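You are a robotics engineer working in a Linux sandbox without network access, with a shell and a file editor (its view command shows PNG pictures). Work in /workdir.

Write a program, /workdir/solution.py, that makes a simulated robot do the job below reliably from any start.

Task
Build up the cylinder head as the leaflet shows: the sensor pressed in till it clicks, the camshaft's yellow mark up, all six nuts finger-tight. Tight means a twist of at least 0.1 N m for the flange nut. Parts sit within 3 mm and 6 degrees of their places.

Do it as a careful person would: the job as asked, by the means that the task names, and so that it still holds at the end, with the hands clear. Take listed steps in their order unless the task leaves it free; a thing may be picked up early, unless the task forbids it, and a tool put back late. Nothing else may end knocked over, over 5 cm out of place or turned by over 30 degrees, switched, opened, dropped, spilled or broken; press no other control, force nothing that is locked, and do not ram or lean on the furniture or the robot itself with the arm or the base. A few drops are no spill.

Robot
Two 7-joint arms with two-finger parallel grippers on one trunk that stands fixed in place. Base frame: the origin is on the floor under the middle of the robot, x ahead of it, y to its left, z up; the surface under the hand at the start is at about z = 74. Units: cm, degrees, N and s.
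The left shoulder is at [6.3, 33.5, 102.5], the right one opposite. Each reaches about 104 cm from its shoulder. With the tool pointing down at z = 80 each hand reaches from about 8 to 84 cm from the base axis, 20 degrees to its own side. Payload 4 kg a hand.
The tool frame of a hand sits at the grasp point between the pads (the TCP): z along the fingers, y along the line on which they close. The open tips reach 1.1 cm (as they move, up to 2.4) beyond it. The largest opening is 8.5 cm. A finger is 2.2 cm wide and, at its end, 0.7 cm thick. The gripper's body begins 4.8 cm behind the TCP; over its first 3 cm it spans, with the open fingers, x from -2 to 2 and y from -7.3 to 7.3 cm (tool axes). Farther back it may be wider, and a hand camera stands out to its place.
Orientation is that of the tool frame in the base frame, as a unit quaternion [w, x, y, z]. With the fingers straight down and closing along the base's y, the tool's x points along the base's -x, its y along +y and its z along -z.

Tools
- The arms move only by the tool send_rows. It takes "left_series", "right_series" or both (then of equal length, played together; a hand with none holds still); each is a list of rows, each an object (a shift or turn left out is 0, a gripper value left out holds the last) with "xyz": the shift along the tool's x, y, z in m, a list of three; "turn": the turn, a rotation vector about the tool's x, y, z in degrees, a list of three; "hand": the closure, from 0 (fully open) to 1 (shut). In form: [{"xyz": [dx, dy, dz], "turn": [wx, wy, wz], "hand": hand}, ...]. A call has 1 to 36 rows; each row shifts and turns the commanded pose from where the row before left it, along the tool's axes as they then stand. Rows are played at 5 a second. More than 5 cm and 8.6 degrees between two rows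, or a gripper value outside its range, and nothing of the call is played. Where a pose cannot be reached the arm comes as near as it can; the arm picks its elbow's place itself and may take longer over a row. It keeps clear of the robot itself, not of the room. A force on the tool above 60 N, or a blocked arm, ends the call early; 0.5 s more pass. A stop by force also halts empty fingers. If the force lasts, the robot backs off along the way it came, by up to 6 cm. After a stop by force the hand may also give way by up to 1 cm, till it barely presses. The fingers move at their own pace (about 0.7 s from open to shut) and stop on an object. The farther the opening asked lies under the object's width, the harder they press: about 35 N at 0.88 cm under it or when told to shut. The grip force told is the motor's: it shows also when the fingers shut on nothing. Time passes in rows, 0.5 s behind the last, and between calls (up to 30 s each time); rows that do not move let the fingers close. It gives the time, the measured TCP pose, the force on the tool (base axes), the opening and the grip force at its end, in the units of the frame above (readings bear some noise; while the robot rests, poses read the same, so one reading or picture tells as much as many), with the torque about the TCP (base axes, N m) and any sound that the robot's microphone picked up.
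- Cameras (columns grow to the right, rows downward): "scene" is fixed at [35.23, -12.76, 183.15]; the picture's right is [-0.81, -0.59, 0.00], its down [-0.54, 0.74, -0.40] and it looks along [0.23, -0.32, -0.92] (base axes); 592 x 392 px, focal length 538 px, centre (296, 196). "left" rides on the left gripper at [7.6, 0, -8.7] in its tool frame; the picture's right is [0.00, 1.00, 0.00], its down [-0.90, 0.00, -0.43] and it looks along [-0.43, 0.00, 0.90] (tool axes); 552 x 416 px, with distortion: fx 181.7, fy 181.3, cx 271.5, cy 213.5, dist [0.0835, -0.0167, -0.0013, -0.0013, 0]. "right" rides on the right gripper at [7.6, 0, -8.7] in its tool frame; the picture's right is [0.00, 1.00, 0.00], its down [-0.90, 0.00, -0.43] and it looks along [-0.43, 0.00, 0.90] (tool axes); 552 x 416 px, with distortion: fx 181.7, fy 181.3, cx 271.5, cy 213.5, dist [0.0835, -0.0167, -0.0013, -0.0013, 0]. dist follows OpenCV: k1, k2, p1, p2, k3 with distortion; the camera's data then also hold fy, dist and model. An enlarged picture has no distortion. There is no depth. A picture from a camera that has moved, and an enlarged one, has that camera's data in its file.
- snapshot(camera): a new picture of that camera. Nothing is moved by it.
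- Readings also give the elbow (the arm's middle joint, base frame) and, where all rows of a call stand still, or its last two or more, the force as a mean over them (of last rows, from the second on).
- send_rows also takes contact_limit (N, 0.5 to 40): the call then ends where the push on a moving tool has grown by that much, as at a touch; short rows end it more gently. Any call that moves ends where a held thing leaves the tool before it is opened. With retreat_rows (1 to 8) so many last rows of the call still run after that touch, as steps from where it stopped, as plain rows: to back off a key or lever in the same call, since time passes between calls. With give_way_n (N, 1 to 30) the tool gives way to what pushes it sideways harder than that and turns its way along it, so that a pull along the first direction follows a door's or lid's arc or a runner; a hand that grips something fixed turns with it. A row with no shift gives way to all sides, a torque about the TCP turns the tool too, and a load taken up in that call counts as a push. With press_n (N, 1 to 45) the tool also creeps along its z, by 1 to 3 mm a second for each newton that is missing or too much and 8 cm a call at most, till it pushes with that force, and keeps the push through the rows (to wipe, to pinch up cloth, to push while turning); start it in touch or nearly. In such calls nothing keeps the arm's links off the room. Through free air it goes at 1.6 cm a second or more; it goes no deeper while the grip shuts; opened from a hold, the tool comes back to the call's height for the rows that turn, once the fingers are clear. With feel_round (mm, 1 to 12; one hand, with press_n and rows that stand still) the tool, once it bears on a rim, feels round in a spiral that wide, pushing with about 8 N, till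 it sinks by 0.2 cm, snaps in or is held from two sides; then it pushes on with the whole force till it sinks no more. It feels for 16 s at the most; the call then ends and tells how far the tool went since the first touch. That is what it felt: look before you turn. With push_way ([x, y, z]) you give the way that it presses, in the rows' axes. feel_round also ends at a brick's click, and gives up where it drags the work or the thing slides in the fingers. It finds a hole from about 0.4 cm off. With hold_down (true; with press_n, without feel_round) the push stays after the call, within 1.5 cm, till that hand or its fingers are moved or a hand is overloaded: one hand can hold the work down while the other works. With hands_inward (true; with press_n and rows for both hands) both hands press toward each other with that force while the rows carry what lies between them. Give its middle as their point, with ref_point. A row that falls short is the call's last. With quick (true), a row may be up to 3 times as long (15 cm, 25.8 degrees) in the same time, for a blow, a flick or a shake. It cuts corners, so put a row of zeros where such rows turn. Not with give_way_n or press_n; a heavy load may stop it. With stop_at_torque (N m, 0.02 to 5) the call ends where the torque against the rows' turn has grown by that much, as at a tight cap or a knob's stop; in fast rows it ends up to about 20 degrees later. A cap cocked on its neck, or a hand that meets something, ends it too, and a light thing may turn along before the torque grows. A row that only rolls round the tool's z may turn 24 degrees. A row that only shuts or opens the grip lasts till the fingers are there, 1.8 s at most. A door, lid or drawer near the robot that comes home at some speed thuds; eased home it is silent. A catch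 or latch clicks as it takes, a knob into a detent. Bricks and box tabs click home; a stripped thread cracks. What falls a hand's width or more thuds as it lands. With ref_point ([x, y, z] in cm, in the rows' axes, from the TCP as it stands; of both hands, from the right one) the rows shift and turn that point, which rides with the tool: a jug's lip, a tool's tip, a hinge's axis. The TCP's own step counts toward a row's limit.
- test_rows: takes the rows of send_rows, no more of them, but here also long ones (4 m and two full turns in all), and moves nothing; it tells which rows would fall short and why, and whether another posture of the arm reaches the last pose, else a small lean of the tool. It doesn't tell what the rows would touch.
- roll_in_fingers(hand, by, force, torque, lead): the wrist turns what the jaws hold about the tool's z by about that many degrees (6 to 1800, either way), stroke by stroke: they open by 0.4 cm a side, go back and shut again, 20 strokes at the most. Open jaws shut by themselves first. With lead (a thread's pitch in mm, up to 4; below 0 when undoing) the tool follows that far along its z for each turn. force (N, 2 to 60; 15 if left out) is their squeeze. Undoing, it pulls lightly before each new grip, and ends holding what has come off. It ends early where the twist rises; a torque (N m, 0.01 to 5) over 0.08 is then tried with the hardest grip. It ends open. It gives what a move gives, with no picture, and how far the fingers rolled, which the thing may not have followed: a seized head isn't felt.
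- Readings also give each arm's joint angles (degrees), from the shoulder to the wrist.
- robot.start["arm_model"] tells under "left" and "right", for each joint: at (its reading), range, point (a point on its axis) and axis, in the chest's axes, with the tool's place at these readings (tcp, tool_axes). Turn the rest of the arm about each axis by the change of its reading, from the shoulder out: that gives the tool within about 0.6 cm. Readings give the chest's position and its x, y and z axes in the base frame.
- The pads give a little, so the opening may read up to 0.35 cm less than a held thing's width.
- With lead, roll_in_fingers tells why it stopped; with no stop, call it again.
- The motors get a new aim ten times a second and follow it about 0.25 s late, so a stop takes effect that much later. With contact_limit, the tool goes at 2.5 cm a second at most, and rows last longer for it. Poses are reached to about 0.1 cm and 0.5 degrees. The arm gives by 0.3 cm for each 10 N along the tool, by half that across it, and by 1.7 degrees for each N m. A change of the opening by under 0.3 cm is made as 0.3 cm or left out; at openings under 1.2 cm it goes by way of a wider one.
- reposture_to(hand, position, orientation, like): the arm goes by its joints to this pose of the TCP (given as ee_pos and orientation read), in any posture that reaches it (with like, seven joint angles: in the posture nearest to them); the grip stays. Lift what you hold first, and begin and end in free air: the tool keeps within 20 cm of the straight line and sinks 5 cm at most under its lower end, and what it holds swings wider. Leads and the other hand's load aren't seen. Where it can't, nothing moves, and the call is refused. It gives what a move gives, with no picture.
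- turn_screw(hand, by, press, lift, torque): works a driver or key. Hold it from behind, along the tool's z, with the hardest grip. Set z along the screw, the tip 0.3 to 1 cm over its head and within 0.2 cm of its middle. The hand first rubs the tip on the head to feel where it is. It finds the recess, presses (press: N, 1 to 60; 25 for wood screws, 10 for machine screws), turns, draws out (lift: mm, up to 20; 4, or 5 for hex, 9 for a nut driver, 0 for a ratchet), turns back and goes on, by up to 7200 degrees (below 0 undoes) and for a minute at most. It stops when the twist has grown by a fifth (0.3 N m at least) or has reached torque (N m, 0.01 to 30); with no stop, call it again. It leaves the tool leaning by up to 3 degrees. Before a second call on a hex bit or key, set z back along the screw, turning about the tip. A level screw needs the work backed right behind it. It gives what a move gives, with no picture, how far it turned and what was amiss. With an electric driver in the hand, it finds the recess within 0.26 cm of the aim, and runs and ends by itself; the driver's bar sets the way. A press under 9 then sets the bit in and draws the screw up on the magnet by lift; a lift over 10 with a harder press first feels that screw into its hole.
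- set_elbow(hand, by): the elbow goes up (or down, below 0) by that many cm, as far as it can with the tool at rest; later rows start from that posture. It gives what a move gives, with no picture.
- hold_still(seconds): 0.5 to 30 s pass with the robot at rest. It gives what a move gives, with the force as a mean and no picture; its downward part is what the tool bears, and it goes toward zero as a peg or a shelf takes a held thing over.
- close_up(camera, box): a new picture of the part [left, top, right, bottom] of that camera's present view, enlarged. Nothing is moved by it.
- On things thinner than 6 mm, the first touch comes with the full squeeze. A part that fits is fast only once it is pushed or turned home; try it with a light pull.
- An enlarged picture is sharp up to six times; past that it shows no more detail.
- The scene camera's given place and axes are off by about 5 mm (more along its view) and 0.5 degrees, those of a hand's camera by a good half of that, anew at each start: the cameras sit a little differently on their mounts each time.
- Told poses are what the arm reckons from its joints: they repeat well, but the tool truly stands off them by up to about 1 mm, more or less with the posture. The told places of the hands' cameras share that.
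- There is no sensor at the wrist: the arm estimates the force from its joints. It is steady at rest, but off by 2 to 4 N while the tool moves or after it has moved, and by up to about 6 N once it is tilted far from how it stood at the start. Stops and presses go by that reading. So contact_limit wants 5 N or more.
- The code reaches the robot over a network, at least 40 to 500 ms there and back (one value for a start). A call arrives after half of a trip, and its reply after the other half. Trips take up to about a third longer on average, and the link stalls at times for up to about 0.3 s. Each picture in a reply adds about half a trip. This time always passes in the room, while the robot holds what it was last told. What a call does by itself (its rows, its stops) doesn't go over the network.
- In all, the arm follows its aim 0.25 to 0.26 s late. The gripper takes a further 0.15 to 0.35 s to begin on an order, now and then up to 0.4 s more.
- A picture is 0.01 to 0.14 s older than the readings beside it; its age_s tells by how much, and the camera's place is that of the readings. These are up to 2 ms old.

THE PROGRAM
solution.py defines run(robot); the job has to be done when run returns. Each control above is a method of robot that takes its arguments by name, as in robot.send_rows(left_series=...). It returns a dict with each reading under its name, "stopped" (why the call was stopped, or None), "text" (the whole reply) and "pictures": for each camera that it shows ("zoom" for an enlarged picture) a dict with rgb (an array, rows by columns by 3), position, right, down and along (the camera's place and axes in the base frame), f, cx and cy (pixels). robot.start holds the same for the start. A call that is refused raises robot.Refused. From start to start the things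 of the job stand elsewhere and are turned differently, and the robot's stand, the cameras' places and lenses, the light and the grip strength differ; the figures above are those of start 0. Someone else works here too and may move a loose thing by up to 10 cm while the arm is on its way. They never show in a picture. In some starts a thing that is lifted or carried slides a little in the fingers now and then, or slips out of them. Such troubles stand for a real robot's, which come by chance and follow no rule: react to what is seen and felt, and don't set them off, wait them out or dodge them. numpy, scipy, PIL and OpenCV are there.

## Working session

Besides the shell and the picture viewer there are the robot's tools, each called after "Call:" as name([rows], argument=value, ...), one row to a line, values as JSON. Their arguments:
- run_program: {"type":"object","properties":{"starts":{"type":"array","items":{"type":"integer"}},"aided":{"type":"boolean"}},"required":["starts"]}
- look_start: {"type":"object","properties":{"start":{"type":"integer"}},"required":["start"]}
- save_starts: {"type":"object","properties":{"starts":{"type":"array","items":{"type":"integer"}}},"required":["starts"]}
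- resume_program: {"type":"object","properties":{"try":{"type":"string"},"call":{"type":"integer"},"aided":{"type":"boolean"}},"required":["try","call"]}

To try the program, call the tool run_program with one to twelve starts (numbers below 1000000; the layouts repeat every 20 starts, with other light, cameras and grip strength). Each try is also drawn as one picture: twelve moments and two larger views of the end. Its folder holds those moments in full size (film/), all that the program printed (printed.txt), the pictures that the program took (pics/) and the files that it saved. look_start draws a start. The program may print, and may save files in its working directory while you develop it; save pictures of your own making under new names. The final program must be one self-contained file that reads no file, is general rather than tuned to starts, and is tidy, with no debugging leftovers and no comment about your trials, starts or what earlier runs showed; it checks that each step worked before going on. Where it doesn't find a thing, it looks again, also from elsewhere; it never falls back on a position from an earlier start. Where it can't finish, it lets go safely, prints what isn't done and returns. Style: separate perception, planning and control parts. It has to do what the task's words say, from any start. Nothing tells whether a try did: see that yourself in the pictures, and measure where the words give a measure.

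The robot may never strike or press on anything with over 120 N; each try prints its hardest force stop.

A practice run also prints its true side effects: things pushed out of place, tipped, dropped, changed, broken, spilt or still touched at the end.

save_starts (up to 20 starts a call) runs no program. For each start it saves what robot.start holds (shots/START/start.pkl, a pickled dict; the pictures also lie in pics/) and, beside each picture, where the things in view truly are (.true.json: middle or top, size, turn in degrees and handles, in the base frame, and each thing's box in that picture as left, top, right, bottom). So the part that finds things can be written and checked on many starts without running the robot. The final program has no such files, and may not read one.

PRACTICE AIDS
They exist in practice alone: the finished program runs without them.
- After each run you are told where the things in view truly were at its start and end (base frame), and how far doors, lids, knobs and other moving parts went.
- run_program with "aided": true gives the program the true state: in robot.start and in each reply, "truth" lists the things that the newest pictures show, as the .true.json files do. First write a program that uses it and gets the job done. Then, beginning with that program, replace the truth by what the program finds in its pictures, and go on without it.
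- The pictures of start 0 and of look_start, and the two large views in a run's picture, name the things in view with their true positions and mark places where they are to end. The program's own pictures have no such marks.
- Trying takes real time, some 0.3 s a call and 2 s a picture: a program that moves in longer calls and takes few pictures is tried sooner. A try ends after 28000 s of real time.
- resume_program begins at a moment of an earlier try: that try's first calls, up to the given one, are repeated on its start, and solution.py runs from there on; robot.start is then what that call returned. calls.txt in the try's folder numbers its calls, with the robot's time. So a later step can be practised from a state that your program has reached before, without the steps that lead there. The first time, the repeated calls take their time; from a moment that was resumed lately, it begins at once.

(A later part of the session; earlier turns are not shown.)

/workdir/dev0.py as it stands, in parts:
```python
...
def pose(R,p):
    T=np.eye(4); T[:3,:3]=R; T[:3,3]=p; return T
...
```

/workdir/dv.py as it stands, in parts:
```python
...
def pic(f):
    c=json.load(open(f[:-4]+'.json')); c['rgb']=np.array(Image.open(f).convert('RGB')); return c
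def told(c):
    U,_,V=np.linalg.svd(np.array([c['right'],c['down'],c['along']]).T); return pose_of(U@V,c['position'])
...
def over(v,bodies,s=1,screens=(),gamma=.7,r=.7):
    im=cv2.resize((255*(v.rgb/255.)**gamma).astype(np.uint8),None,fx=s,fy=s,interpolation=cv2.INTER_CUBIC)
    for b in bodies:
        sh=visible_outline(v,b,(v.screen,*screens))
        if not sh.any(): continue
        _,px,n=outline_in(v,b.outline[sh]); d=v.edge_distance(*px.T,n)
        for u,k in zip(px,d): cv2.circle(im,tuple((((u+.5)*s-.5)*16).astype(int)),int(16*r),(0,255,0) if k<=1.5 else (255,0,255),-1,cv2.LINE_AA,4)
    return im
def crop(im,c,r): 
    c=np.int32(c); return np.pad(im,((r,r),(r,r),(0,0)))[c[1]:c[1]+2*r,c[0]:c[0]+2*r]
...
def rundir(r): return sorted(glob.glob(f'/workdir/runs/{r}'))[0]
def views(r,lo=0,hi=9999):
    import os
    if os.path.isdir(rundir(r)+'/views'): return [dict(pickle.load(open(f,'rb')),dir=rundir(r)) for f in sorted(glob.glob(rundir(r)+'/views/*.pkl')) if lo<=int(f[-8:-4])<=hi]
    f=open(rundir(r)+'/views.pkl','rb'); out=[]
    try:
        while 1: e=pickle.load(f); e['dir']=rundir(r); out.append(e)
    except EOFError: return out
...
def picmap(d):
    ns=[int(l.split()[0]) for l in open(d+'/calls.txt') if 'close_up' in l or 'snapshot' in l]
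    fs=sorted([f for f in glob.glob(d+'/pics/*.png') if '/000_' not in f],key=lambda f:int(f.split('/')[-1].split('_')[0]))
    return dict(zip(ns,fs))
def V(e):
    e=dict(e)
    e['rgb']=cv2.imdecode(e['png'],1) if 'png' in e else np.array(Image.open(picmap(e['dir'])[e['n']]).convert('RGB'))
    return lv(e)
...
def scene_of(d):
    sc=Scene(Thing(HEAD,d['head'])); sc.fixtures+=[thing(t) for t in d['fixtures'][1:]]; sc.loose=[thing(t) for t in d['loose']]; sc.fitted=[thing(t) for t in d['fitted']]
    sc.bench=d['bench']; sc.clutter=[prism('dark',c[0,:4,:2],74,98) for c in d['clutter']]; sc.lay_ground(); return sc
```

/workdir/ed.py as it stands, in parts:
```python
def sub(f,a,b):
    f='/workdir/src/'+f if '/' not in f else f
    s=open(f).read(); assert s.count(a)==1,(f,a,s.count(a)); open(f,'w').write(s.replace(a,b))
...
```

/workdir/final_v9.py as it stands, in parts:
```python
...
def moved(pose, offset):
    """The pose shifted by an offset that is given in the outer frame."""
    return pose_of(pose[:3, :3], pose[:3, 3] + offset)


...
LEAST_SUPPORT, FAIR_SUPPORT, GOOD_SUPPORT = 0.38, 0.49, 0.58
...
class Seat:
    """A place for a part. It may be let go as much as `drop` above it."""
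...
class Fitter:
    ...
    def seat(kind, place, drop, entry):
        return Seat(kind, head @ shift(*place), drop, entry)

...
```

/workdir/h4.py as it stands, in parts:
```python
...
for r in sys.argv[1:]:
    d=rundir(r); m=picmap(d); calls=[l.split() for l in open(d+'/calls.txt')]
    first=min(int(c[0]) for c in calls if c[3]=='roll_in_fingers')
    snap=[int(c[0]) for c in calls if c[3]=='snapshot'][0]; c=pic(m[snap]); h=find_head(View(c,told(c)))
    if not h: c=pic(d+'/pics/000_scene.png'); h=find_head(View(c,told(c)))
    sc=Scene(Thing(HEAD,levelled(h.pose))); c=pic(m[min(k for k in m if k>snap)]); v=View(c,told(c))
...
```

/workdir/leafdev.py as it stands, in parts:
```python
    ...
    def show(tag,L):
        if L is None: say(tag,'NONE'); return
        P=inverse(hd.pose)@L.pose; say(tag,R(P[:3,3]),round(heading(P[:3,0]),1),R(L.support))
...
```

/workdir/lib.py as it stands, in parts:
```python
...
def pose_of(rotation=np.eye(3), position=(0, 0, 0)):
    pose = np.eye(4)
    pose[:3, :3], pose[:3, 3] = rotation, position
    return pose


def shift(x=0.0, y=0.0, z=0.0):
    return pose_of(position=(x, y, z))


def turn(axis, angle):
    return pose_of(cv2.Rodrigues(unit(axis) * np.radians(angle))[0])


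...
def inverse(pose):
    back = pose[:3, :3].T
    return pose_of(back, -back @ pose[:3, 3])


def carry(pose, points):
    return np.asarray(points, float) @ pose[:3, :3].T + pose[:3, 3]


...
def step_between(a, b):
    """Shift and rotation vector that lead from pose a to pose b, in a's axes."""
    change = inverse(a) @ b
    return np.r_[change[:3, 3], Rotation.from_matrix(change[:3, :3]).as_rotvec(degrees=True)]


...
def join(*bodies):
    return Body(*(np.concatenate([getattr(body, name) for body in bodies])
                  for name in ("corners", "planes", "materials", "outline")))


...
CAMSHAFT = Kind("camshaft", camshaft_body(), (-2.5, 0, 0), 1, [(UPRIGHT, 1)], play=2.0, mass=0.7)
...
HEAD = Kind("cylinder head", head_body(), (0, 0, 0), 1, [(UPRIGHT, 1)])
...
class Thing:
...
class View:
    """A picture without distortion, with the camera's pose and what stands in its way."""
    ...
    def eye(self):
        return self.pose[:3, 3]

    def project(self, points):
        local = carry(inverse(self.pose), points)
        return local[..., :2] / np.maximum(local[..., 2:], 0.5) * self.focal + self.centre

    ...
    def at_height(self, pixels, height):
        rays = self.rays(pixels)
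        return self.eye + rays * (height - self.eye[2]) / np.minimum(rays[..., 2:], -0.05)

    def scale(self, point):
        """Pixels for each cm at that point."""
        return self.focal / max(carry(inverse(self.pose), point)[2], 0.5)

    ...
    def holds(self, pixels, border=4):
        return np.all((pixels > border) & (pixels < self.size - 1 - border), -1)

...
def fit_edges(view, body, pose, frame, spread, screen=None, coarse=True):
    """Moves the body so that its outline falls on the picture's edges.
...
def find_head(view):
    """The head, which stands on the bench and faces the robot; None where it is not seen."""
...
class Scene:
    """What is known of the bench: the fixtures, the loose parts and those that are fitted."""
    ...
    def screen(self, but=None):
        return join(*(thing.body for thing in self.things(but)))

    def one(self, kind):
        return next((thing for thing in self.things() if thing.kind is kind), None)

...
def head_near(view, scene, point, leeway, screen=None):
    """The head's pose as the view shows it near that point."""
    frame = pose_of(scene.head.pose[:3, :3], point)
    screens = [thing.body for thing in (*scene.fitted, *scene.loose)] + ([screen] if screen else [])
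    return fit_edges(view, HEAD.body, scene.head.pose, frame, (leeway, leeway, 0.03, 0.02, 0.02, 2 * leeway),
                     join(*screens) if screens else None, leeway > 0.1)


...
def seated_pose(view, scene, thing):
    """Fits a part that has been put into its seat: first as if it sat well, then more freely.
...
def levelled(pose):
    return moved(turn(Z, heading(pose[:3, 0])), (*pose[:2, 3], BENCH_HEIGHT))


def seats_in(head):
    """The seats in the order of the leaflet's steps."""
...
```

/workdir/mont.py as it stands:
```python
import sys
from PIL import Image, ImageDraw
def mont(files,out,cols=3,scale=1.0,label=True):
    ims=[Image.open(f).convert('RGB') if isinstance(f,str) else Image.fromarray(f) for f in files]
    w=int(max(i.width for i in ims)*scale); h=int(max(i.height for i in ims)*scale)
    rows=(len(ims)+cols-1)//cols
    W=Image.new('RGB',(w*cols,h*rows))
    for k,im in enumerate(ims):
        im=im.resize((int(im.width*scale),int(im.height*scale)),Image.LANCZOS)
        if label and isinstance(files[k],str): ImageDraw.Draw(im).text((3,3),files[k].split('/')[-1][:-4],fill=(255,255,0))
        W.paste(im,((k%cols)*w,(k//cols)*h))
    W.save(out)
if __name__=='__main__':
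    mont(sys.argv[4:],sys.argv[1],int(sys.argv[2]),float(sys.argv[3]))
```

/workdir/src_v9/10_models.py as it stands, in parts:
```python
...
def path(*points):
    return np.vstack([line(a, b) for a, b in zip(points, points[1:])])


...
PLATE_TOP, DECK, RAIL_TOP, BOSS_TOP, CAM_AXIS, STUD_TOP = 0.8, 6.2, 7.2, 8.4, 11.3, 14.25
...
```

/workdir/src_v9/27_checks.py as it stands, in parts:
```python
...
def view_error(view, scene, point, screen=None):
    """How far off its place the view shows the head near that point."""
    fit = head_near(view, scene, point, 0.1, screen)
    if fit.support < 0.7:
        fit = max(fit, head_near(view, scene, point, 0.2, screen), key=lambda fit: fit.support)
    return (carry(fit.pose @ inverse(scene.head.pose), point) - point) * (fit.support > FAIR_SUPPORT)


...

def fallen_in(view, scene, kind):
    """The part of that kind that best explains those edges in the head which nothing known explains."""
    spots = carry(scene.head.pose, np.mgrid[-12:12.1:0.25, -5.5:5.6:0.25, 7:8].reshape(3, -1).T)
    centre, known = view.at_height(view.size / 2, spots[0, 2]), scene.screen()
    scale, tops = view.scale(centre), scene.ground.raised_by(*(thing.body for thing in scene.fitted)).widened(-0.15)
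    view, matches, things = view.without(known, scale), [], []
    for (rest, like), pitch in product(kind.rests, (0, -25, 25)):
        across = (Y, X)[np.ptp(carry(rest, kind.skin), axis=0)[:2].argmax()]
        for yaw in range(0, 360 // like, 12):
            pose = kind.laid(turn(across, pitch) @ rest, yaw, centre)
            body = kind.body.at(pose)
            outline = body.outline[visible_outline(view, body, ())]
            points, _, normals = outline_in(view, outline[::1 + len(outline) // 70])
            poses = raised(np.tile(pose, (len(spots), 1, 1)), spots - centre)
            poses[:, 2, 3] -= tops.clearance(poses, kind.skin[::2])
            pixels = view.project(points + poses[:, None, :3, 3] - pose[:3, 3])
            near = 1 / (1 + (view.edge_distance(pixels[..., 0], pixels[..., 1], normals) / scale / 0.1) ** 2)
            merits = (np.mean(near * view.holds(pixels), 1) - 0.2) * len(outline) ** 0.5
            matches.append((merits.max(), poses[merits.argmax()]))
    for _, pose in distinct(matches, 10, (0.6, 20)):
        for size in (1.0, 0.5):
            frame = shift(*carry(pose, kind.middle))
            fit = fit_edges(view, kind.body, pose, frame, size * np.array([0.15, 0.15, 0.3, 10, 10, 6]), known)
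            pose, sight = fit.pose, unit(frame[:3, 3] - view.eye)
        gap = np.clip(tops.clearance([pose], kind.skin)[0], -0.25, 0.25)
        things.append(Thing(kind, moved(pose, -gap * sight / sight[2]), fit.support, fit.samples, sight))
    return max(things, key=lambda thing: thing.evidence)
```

View /workdir/v/m.png

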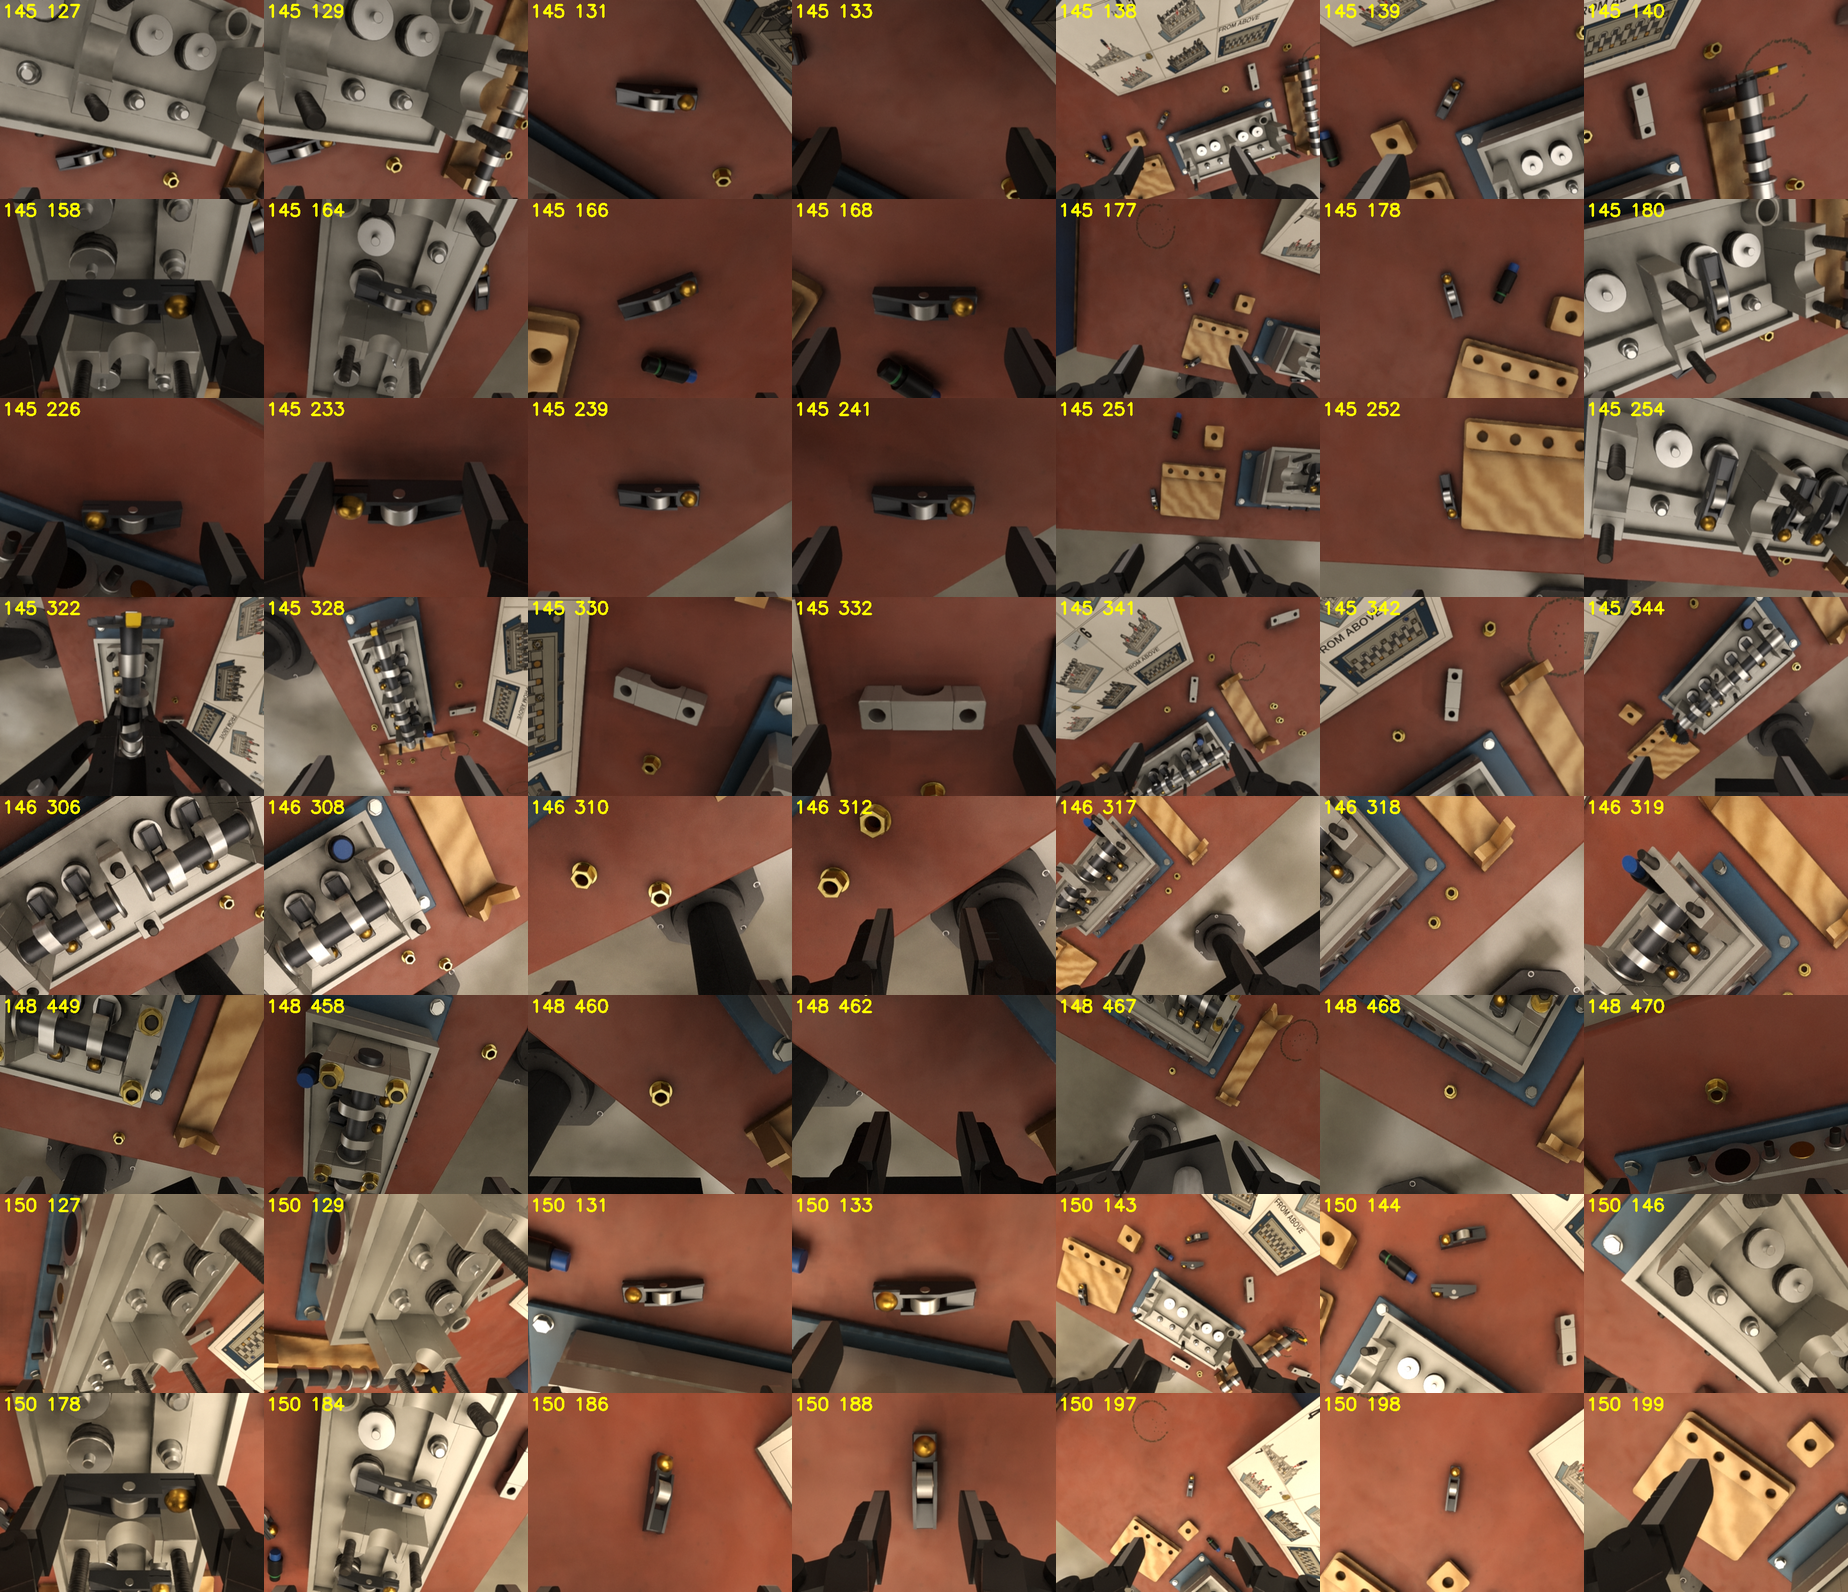

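```bash
cd /workdir && export OMP_NUM_THREADS=1 OPENBLAS_NUM_THREADS=1
cat > h5.py <<'EOF'
"""plain run: camshaft roll in every picture from a call on, with crops of the mark"""
from dv import *
ims=[]
for a in sys.argv[1:]:
    r,first=a.split(':'); first=int(first)
    d=rundir(r); m=picmap(d); calls=[l.split() for l in open(d+'/calls.txt')]
    snap=[int(c[0]) for c in calls if c[3]=='snapshot'][0]; c=pic(m[snap]); h=find_head(View(c,told(c)))
    if not h: c=pic(d+'/pics/000_scene.png'); h=find_head(View(c,told(c)))
    sc=Scene(Thing(HEAD,levelled(h.pose))); c=pic(m[min(k for k in m if k>snap)]); v=View(c,told(c))
    for lw in (1.5,.7,.2): sc.head=Thing(HEAD,levelled(head_near(v,sc,carry(sc.head.pose,8*Z),lw).pose))
    H0=sc.head.pose
    for n in [k for k in m if k>first]:
        c=pic(m[n]); v=View(c,told(c)); mid=v.at_height(v.size/2,87)
        if not v.holds(v.project(carry(H0,(-13.7,0,14.3))),15) or v.eye[2]<99: continue
        H=H0
        for s in (1,.5,.2):
            parts=[Thing(x.kind,x.pose) for st in seats_in(H) for x in st]
            f=fit_edges(v,HEAD.body,H,pose_of(H[:3,:3],mid),s*np.array([.4,.4,.4,.4,.4,.6]),join(*(t.body for t in parts))); H=f.pose
        sc.head=Thing(HEAD,H); sc.fixtures=[sc.head]; sc.fitted=[Thing(x.kind,x.pose) for st in seats_in(H) for x in st]
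        cam=sc.one(CAMSHAFT); s=seated_pose(v,sc,cam); off=step_between(cam.pose,s.pose)
        print(r,n,'head',round(f.support,2),'cam',round(s.support,2),off.round(2).tolist(),'eye',carry(inverse(H),v.eye).round().tolist(),'scale',round(v.scale(mid)))
        im=over(v,[cam.body],3,(sc.screen(but=cam),),r=1); im=crop(im,3*v.project(carry(H,(-13.7,0,13.5))),200).copy(); cv2.putText(im,f'{r[-3:]} {n} {off[3]:.1f}',(5,30),0,1,(255,255,0),2); ims.append(im)
mont(ims,'v/m.png',6,0.75)
EOF
python3 h5.py 038_start144:270 039_start150:310 2>&1 | tail -40
```

```text
038_start144 299 head 0.57 cam 0.3 [0.0, -0.31, -0.11, 111.64, 0.1, 0.0] eye [2.0, -3.0, 27.0] scale 14
038_start144 305 head 0.82 cam 0.74 [-0.04, 0.06, 0.04, -2.52, -0.04, -0.25] eye [6.0, -14.0, 40.0] scale 12
038_start144 352 head 0.62 cam 0.73 [-0.05, -0.04, -0.1, -5.59, -0.07, -0.06] eye [-9.0, 0.0, 30.0] scale 37
038_start144 358 head 0.82 cam 0.75 [-0.07, 0.1, -0.02, -5.33, -0.29, -0.02] eye [-11.0, -6.0, 33.0] scale 30
038_start144 430 head 0.77 cam 0.75 [-0.06, -0.01, -0.07, -5.05, -0.09, -0.02] eye [8.0, 2.0, 30.0] scale 26
038_start144 449 head 0.75 cam 0.58 [-0.03, -0.02, -0.05, -4.98, -0.23, 0.16] eye [-10.0, 7.0, 28.0] scale 37
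038_start144 455 head 0.88 cam 0.79 [-0.04, 0.01, -0.04, -5.66, -0.07, -0.04] eye [-10.0, 8.0, 31.0] scale 26
038_start144 464 head 0.79 cam 0.74 [-0.02, -0.04, -0.01, -4.73, -0.45, 0.02] eye [-15.0, 10.0, 29.0] scale 27
038_start144 501 head 0.43 cam 0.77 [-0.04, 0.02, -0.12, -6.03, -0.19, 0.1] eye [-11.0, -1.0, 30.0] scale 37
038_start144 507 head 0.8 cam 0.77 [-0.01, -0.03, -0.13, -5.23, 0.13, -0.03] eye [-13.0, 3.0, 31.0] scale 26
038_start144 516 head 0.83 cam 0.72 [-0.05, 0.01, -0.04, -5.45, 0.02, 0.24] eye [-6.0, 5.0, 29.0] scale 27
039_start150 326 head 0.86 cam 0.24 [-0.07, 0.14, 0.25, -47.84, 0.02, -0.12] eye [-10.0, 10.0, 26.0] scale 37
039_start150 342 head 0.56 cam 0.22 [0.05, 0.1, -0.04, -5.16, 0.1, 0.17] eye [-13.0, 0.0, 27.0] scale 14
039_start150 348 head 0.79 cam 0.67 [-0.01, 0.08, -0.15, -1.6, 0.06, 0.1] eye [-18.0, -4.0, 40.0] scale 12
039_start150 358 head 0.68 cam 0.49 [-0.03, 0.02, -0.09, -0.72, 0.06, 0.05] eye [-18.0, -0.0, 26.0] scale 34
039_start150 365 head 0.87 cam 0.78 [-0.07, -0.04, -0.04, -0.15, 0.02, 0.03] eye [-17.0, 1.0, 32.0] scale 29
039_start150 399 head 0.89 cam 0.77 [0.01, -0.04, -0.1, -0.99, 0.15, 0.04] eye [-9.0, 6.0, 32.0] scale 29
039_start150 411 head 0.59 cam 0.8 [-0.08, 0.02, -0.02, -0.79, 0.26, -0.11] eye [-16.0, 3.0, 27.0] scale 36
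039_start150 417 head 0.76 cam 0.77 [-0.06, 0.0, -0.1, -1.23, 0.11, -0.01] eye [-17.0, 4.0, 30.0] scale 26
039_start150 426 head 0.88 cam 0.8 [-0.04, -0.03, -0.11, -0.84, 0.06, -0.03] eye [-9.0, 3.0, 31.0] scale 28
039_start150 486 head 0.72 cam 0.43 [-0.01, -0.04, -0.12, -0.23, 0.13, -0.12] eye [-16.0, 8.0, 26.0] scale 35
039_start150 492 head 0.81 cam 0.67 [0.03, -0.04, -0.14, -1.69, -0.11, 0.14] eye [-17.0, 9.0, 30.0] scale 26
039_start150 501 head 0.81 cam 0.66 [0.01, -0.03, 0.02, 6.5, -0.05, 0.18] eye [-13.0, 11.0, 29.0] scale 28
```

View /workdir/v/m.png

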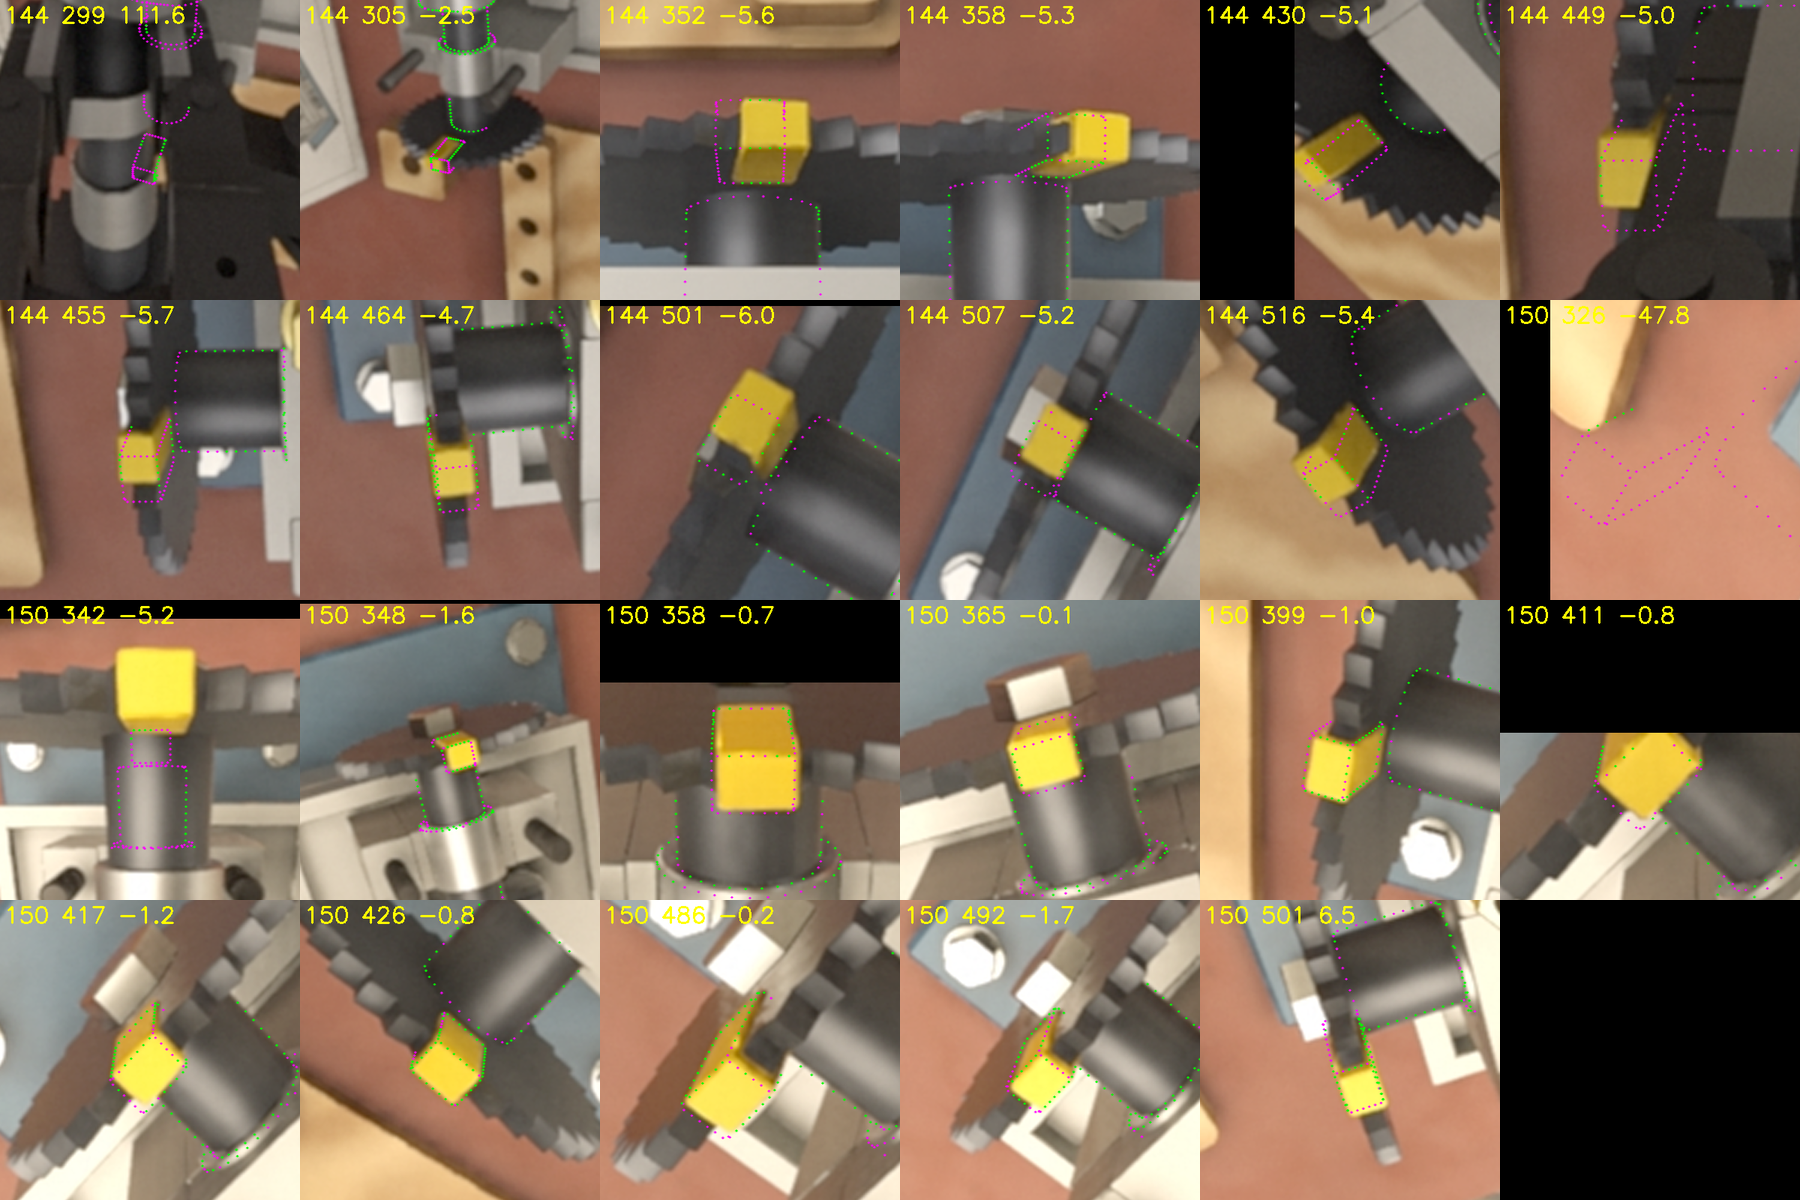

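```bash
cd /workdir && export OMP_NUM_THREADS=1 OPENBLAS_NUM_THREADS=1; grep -n "def camshaft_body" -A32 src/10_models.py | cut -c1-125; cat > h6.py <<'EOF'
"""support against roll, in given pictures of a plain run"""
from dv import *
r=sys.argv[1]; d=rundir(r); m=picmap(d); calls=[l.split() for l in open(d+'/calls.txt')]; ims=[]
snap=[int(c[0]) for c in calls if c[3]=='snapshot'][0]; c=pic(m[snap]); h=find_head(View(c,told(c)))
sc=Scene(Thing(HEAD,levelled(h.pose))); c=pic(m[min(k for k in m if k>snap)]); v=View(c,told(c))
for lw in (1.5,.7,.2): sc.head=Thing(HEAD,levelled(head_near(v,sc,carry(sc.head.pose,8*Z),lw).pose))
H0=sc.head.pose
for n in [k for k in m if int(sys.argv[2])<=k<=int(sys.argv[3])]:
    c=pic(m[n]); v=View(c,told(c)); mid=v.at_height(v.size/2,87)
    if np.linalg.norm(carry(inverse(H0),mid)[:2]*[.3,1])>5: continue
    H=H0
    for s in (1,.5,.2):
        parts=[Thing(x.kind,x.pose) for st in seats_in(H) for x in st]
        f=fit_edges(v,HEAD.body,H,pose_of(H[:3,:3],mid),s*np.array([.4,.4,.4,.4,.4,.6]),join(*(t.body for t in parts))); H=f.pose
    out=[]
    for roll in (-8,-4,0,4):
        p=H@shift(z=CAM_AXIS)@turn(X,roll)
        for _ in range(3): f=fit_edges(v,CAMSHAFT.body,p,p,(.04,.04,.1,3,.1,.1)); p=f.pose
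        out.append((round(float(step_between(H@shift(z=CAM_AXIS),p)[3]),1),round(float(f.support),2)))
    print(n,round(v.scale(mid)),out)
EOF
python3 h6.py 038_start144 305 358
```

```text
285:def camshaft_body():
286-    pieces = [cylinder("dark", 3.15, -13.85, -13.44, 0).plain(),
287-              cylinder("alloy", 0.9, -14.4, -13.85, 0).plain(),
288-              box("brass", (-14.02, -13.42), both(0.41), (1.7, 3.28))]
289-    bands = [(x - 0.98, x + 0.98, 1.2) for x in TOWER_X] + [(-1.39, -1.17, 1.55), (1.17, 1.39, 1.55)]
290-    pieces += [cylinder("alloy", radius, low, high, 0) for low, high, radius in bands]
291-    pieces += [lobe_body(x).at(turn(X, angle)) for x, angle in zip(VALVE_X, LOBE_ANGLES)]
292-    ends = [-13.44, 11.96, *np.ravel(np.array(bands)[:, :2]), *np.add.outer(VALVE_X, both(LOBE_HALF_WIDTH)).flat]
293-    pieces += [cylinder("dark", 0.94, low, high, 0) for low, high in np.sort(ends).reshape(-1, 2) if high - low > 0.3]
294-    return join(*pieces)
295-
296-
297-def cap_body():
298-    pieces = [box("alloy", both(0.885), span, (low, 1.8)).plain()
299-              for span, low in (((-3.265, -1.1), 0), (both(1.1), 1.1), ((1.1, 3.265), 0))]
300-    edges = [loop(rectangle(both(0.885), both(3.265)), 1.8)]
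301-    for side in (-1, 1):
302-        foot = lifted(rectangle(both(0.885), (1.225 * side, 3.265 * side)), 0, 2)
303-        edges += [path(*foot, foot[0]), *(line(corner, corner + 1.8 * Z) for corner in foot[2:]),
304-                  ring(1.225, 0.885 * side, 0, arc=(0, 180), sunk=0.3),
305-                  *(ring(0.45, z, centre=(0, STUD_Y * side)) for z in (0, 1.8))]
306-    return join(*pieces).with_edges(*edges)
307-
308-
309-def nut_body():
310-    flats, top = polygon(6, 0.74), polygon(6, 0.705)
311-    return join(cylinder("brass", 0.845, 0, 0.19), prism("brass", top, 0.19, 1.1).plain()).with_edges(
312-        loop(flats, 0.19), *map(line, lifted(flats, 0.19, 2), lifted(flats, 1.05, 2)), loop(top, 1.1),
313-        ring(0.43, 0), ring(0.46, 1.1))
314-
315-
316-# --- The gripper, in the tool frame.
317-
305 12 [(-2.1, 0.72), (-2.1, 0.72), (-2.3, 0.72), (-2.3, 0.72)]
315 35 [(-2.7, 0.62), (-2.5, 0.62), (-2.4, 0.62), (-2.3, 0.61)]
321 29 [(-8.0, 0.75), (-6.7, 0.75), (-5.3, 0.75), (-3.4, 0.74)]
331 35 [(-4.4, 0.55), (-4.3, 0.55), (-4.4, 0.55), (-4.3, 0.55)]
338 29 [(-5.7, 0.72), (-5.6, 0.72), (-5.6, 0.72), (-5.6, 0.72)]
340 29 [(-6.7, 0.73), (-6.8, 0.73), (-6.6, 0.73), (-6.7, 0.73)]
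352 37 [(-5.6, 0.67), (-5.6, 0.67), (-5.6, 0.67), (-5.6, 0.67)]
358 30 [(-5.2, 0.75), (-5.2, 0.74), (-4.5, 0.73), (-5.2, 0.74)]
```

```bash
cd /workdir && export OMP_NUM_THREADS=1 OPENBLAS_NUM_THREADS=1; cat > /tmp/p.py <<'EOF'
import sys; sys.path.insert(0,'/workdir')
from ed import *
sub('27_checks.py','''def fallen_in(view''','''def shaft_roll(view, scene, seat):
    """By what angle the camshaft is rolled in its seat, from a close view of its mark; None if that does not show."""
    screen, spread = scene.screen(but=seat.thing), (0.05, 0.03, 0.05, 2, 0.1, 0.1)
    fit = max((fit_edges(view, CAMSHAFT.body, seat.pose @ turn(X, roll), seat.pose, spread, screen)
               for roll in range(-15, 16, 3)), key=lambda fit: fit.support)
    return step_between(seat.pose, fit.pose)[3] if fit.support > FAIR_SUPPORT else None


def fallen_in(view''')
EOF
python3 /tmp/p.py; ./build.sh; cat > h7.py <<'EOF'
"""shaft_roll in all logged close views that show the mark"""
from dv import *
for r in sys.argv[1:]:
    out=[]
    for e in views(r,200):
        if not e['scene'] or 'inspect' not in e['tag']: continue
        sc=scene_of(e['scene']); c=[t for t in sc.fitted if t.kind is CAMSHAFT]
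        if not c: continue
        c=c[0]; v=V(e); p=carry(c.pose,(-13.7,0,3))
        if not v.holds(v.project(p),20) or v.scale(p)<20: continue
        err=view_error(v,sc,p); v.pose=moved(v.pose,-err); t=time.time()
        x=shaft_roll(v,sc,Seat(CAMSHAFT,sc.head.pose@shift(z=CAM_AXIS),thing=c)); out.append(x and round(float(x),1))
    print(r,out,round(time.time()-t,2),flush=True)
EOF
(python3 h7.py 037_start141 037_start142 037_start143 029_start100 029_start104 029_start107 > /tmp/a.txt 2>&1 &); python3 h7.py 037_start149 037_start153 037_start154 029_start111 029_start118 029_start119 2>&1 | tail; sleep 8; tail /tmp/a.txt; grep -n "^CAM_AXIS\|^LOBE\|CAM_AXIS.*=" src/10_models.py; sed -n 268,284p src/10_models.py
```

```text
037_start149 [1.4, 1.5, 1.9, 1.0, 2.3, 2.3] 0.98
037_start153 [-0.6, -0.2, 0.6, -0.5, -0.0] 0.31
037_start154 [2.2, -0.4, 0.5, 0.3, -0.3, -0.4] 0.3
029_start111 [-2.1, -2.0, -3.0, -1.8, -2.7] 0.42
029_start118 [-4.5, -4.3, -3.8, -3.8, -3.8] 0.44
029_start119 [-1.4, -0.8, -1.0, -1.2, -0.5] 0.76
037_start141 [1.0, 0.4, 0.1, 0.3, 0.6] 0.46
037_start142 [-4.7, -3.7, -3.7, -5.0, -3.4, -4.0] 0.47
037_start143 [0.6, 0.8, 1.2, 1.2, 1.1] 0.32
029_start100 [0.4, 0.8, 1.0, 0.7, 2.2, 1.6] 0.76
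029_start104 [-2.5, -2.2, -2.6, -2.5, -2.6] 0.42
029_start107 [-2.2, -1.4, -2.5, -1.9, -1.6, -2.4] 0.35
175:PLATE_TOP, DECK, RAIL_TOP, BOSS_TOP, CAM_AXIS, STUD_TOP = 0.8, 6.2, 7.2, 8.4, 11.3, 14.25
204:        edges += [ring(1.225, face, 0, (0, CAM_AXIS), arc=(180, 360)) for face in faces]
208:                       cylinder("dark", 0.4, CAM_AXIS, STUD_TOP, centre=(x, STUD_Y * side))]
268:LOBE_BASE, LOBE_NOSE, LOBE_THROW, LOBE_HALF_WIDTH = 1.295, 0.975, 0.91, 0.555
269:LOBE_ANGLES = (29, 145, 170, 5)
LOBE_BASE, LOBE_NOSE, LOBE_THROW, LOBE_HALF_WIDTH = 1.295, 0.975, 0.91, 0.555
LOBE_ANGLES = (29, 145, 170, 5)


def lobe_body(x):
    """A cam whose nose points along y."""
    flank = np.degrees(np.arccos((LOBE_BASE - LOBE_NOSE) / LOBE_THROW))
    arcs = ((LOBE_NOSE, (LOBE_THROW, 0), both(flank)), (LOBE_BASE, (0, 0), (flank, 360 - flank)))
    section = np.vstack([polygon(count, radius, centre, arc) for count, (radius, centre, arc) in zip((4, 8), arcs)])
    faces = x - LOBE_HALF_WIDTH, x + LOBE_HALF_WIDTH
    edges = [line(*lifted(section[ends], face, 0)) for face in faces for ends in ([3, 4], [-1, 0])]
    for radius, centre, arc in arcs:
        edges += [ring(radius, face, 0, centre, arc) for face in faces]
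        edges += [line((faces[0], *centre), (faces[1], *centre), side) for side in both(radius)]
    return prism("alloy", section, *faces, 0).plain().with_edges(*edges)
```

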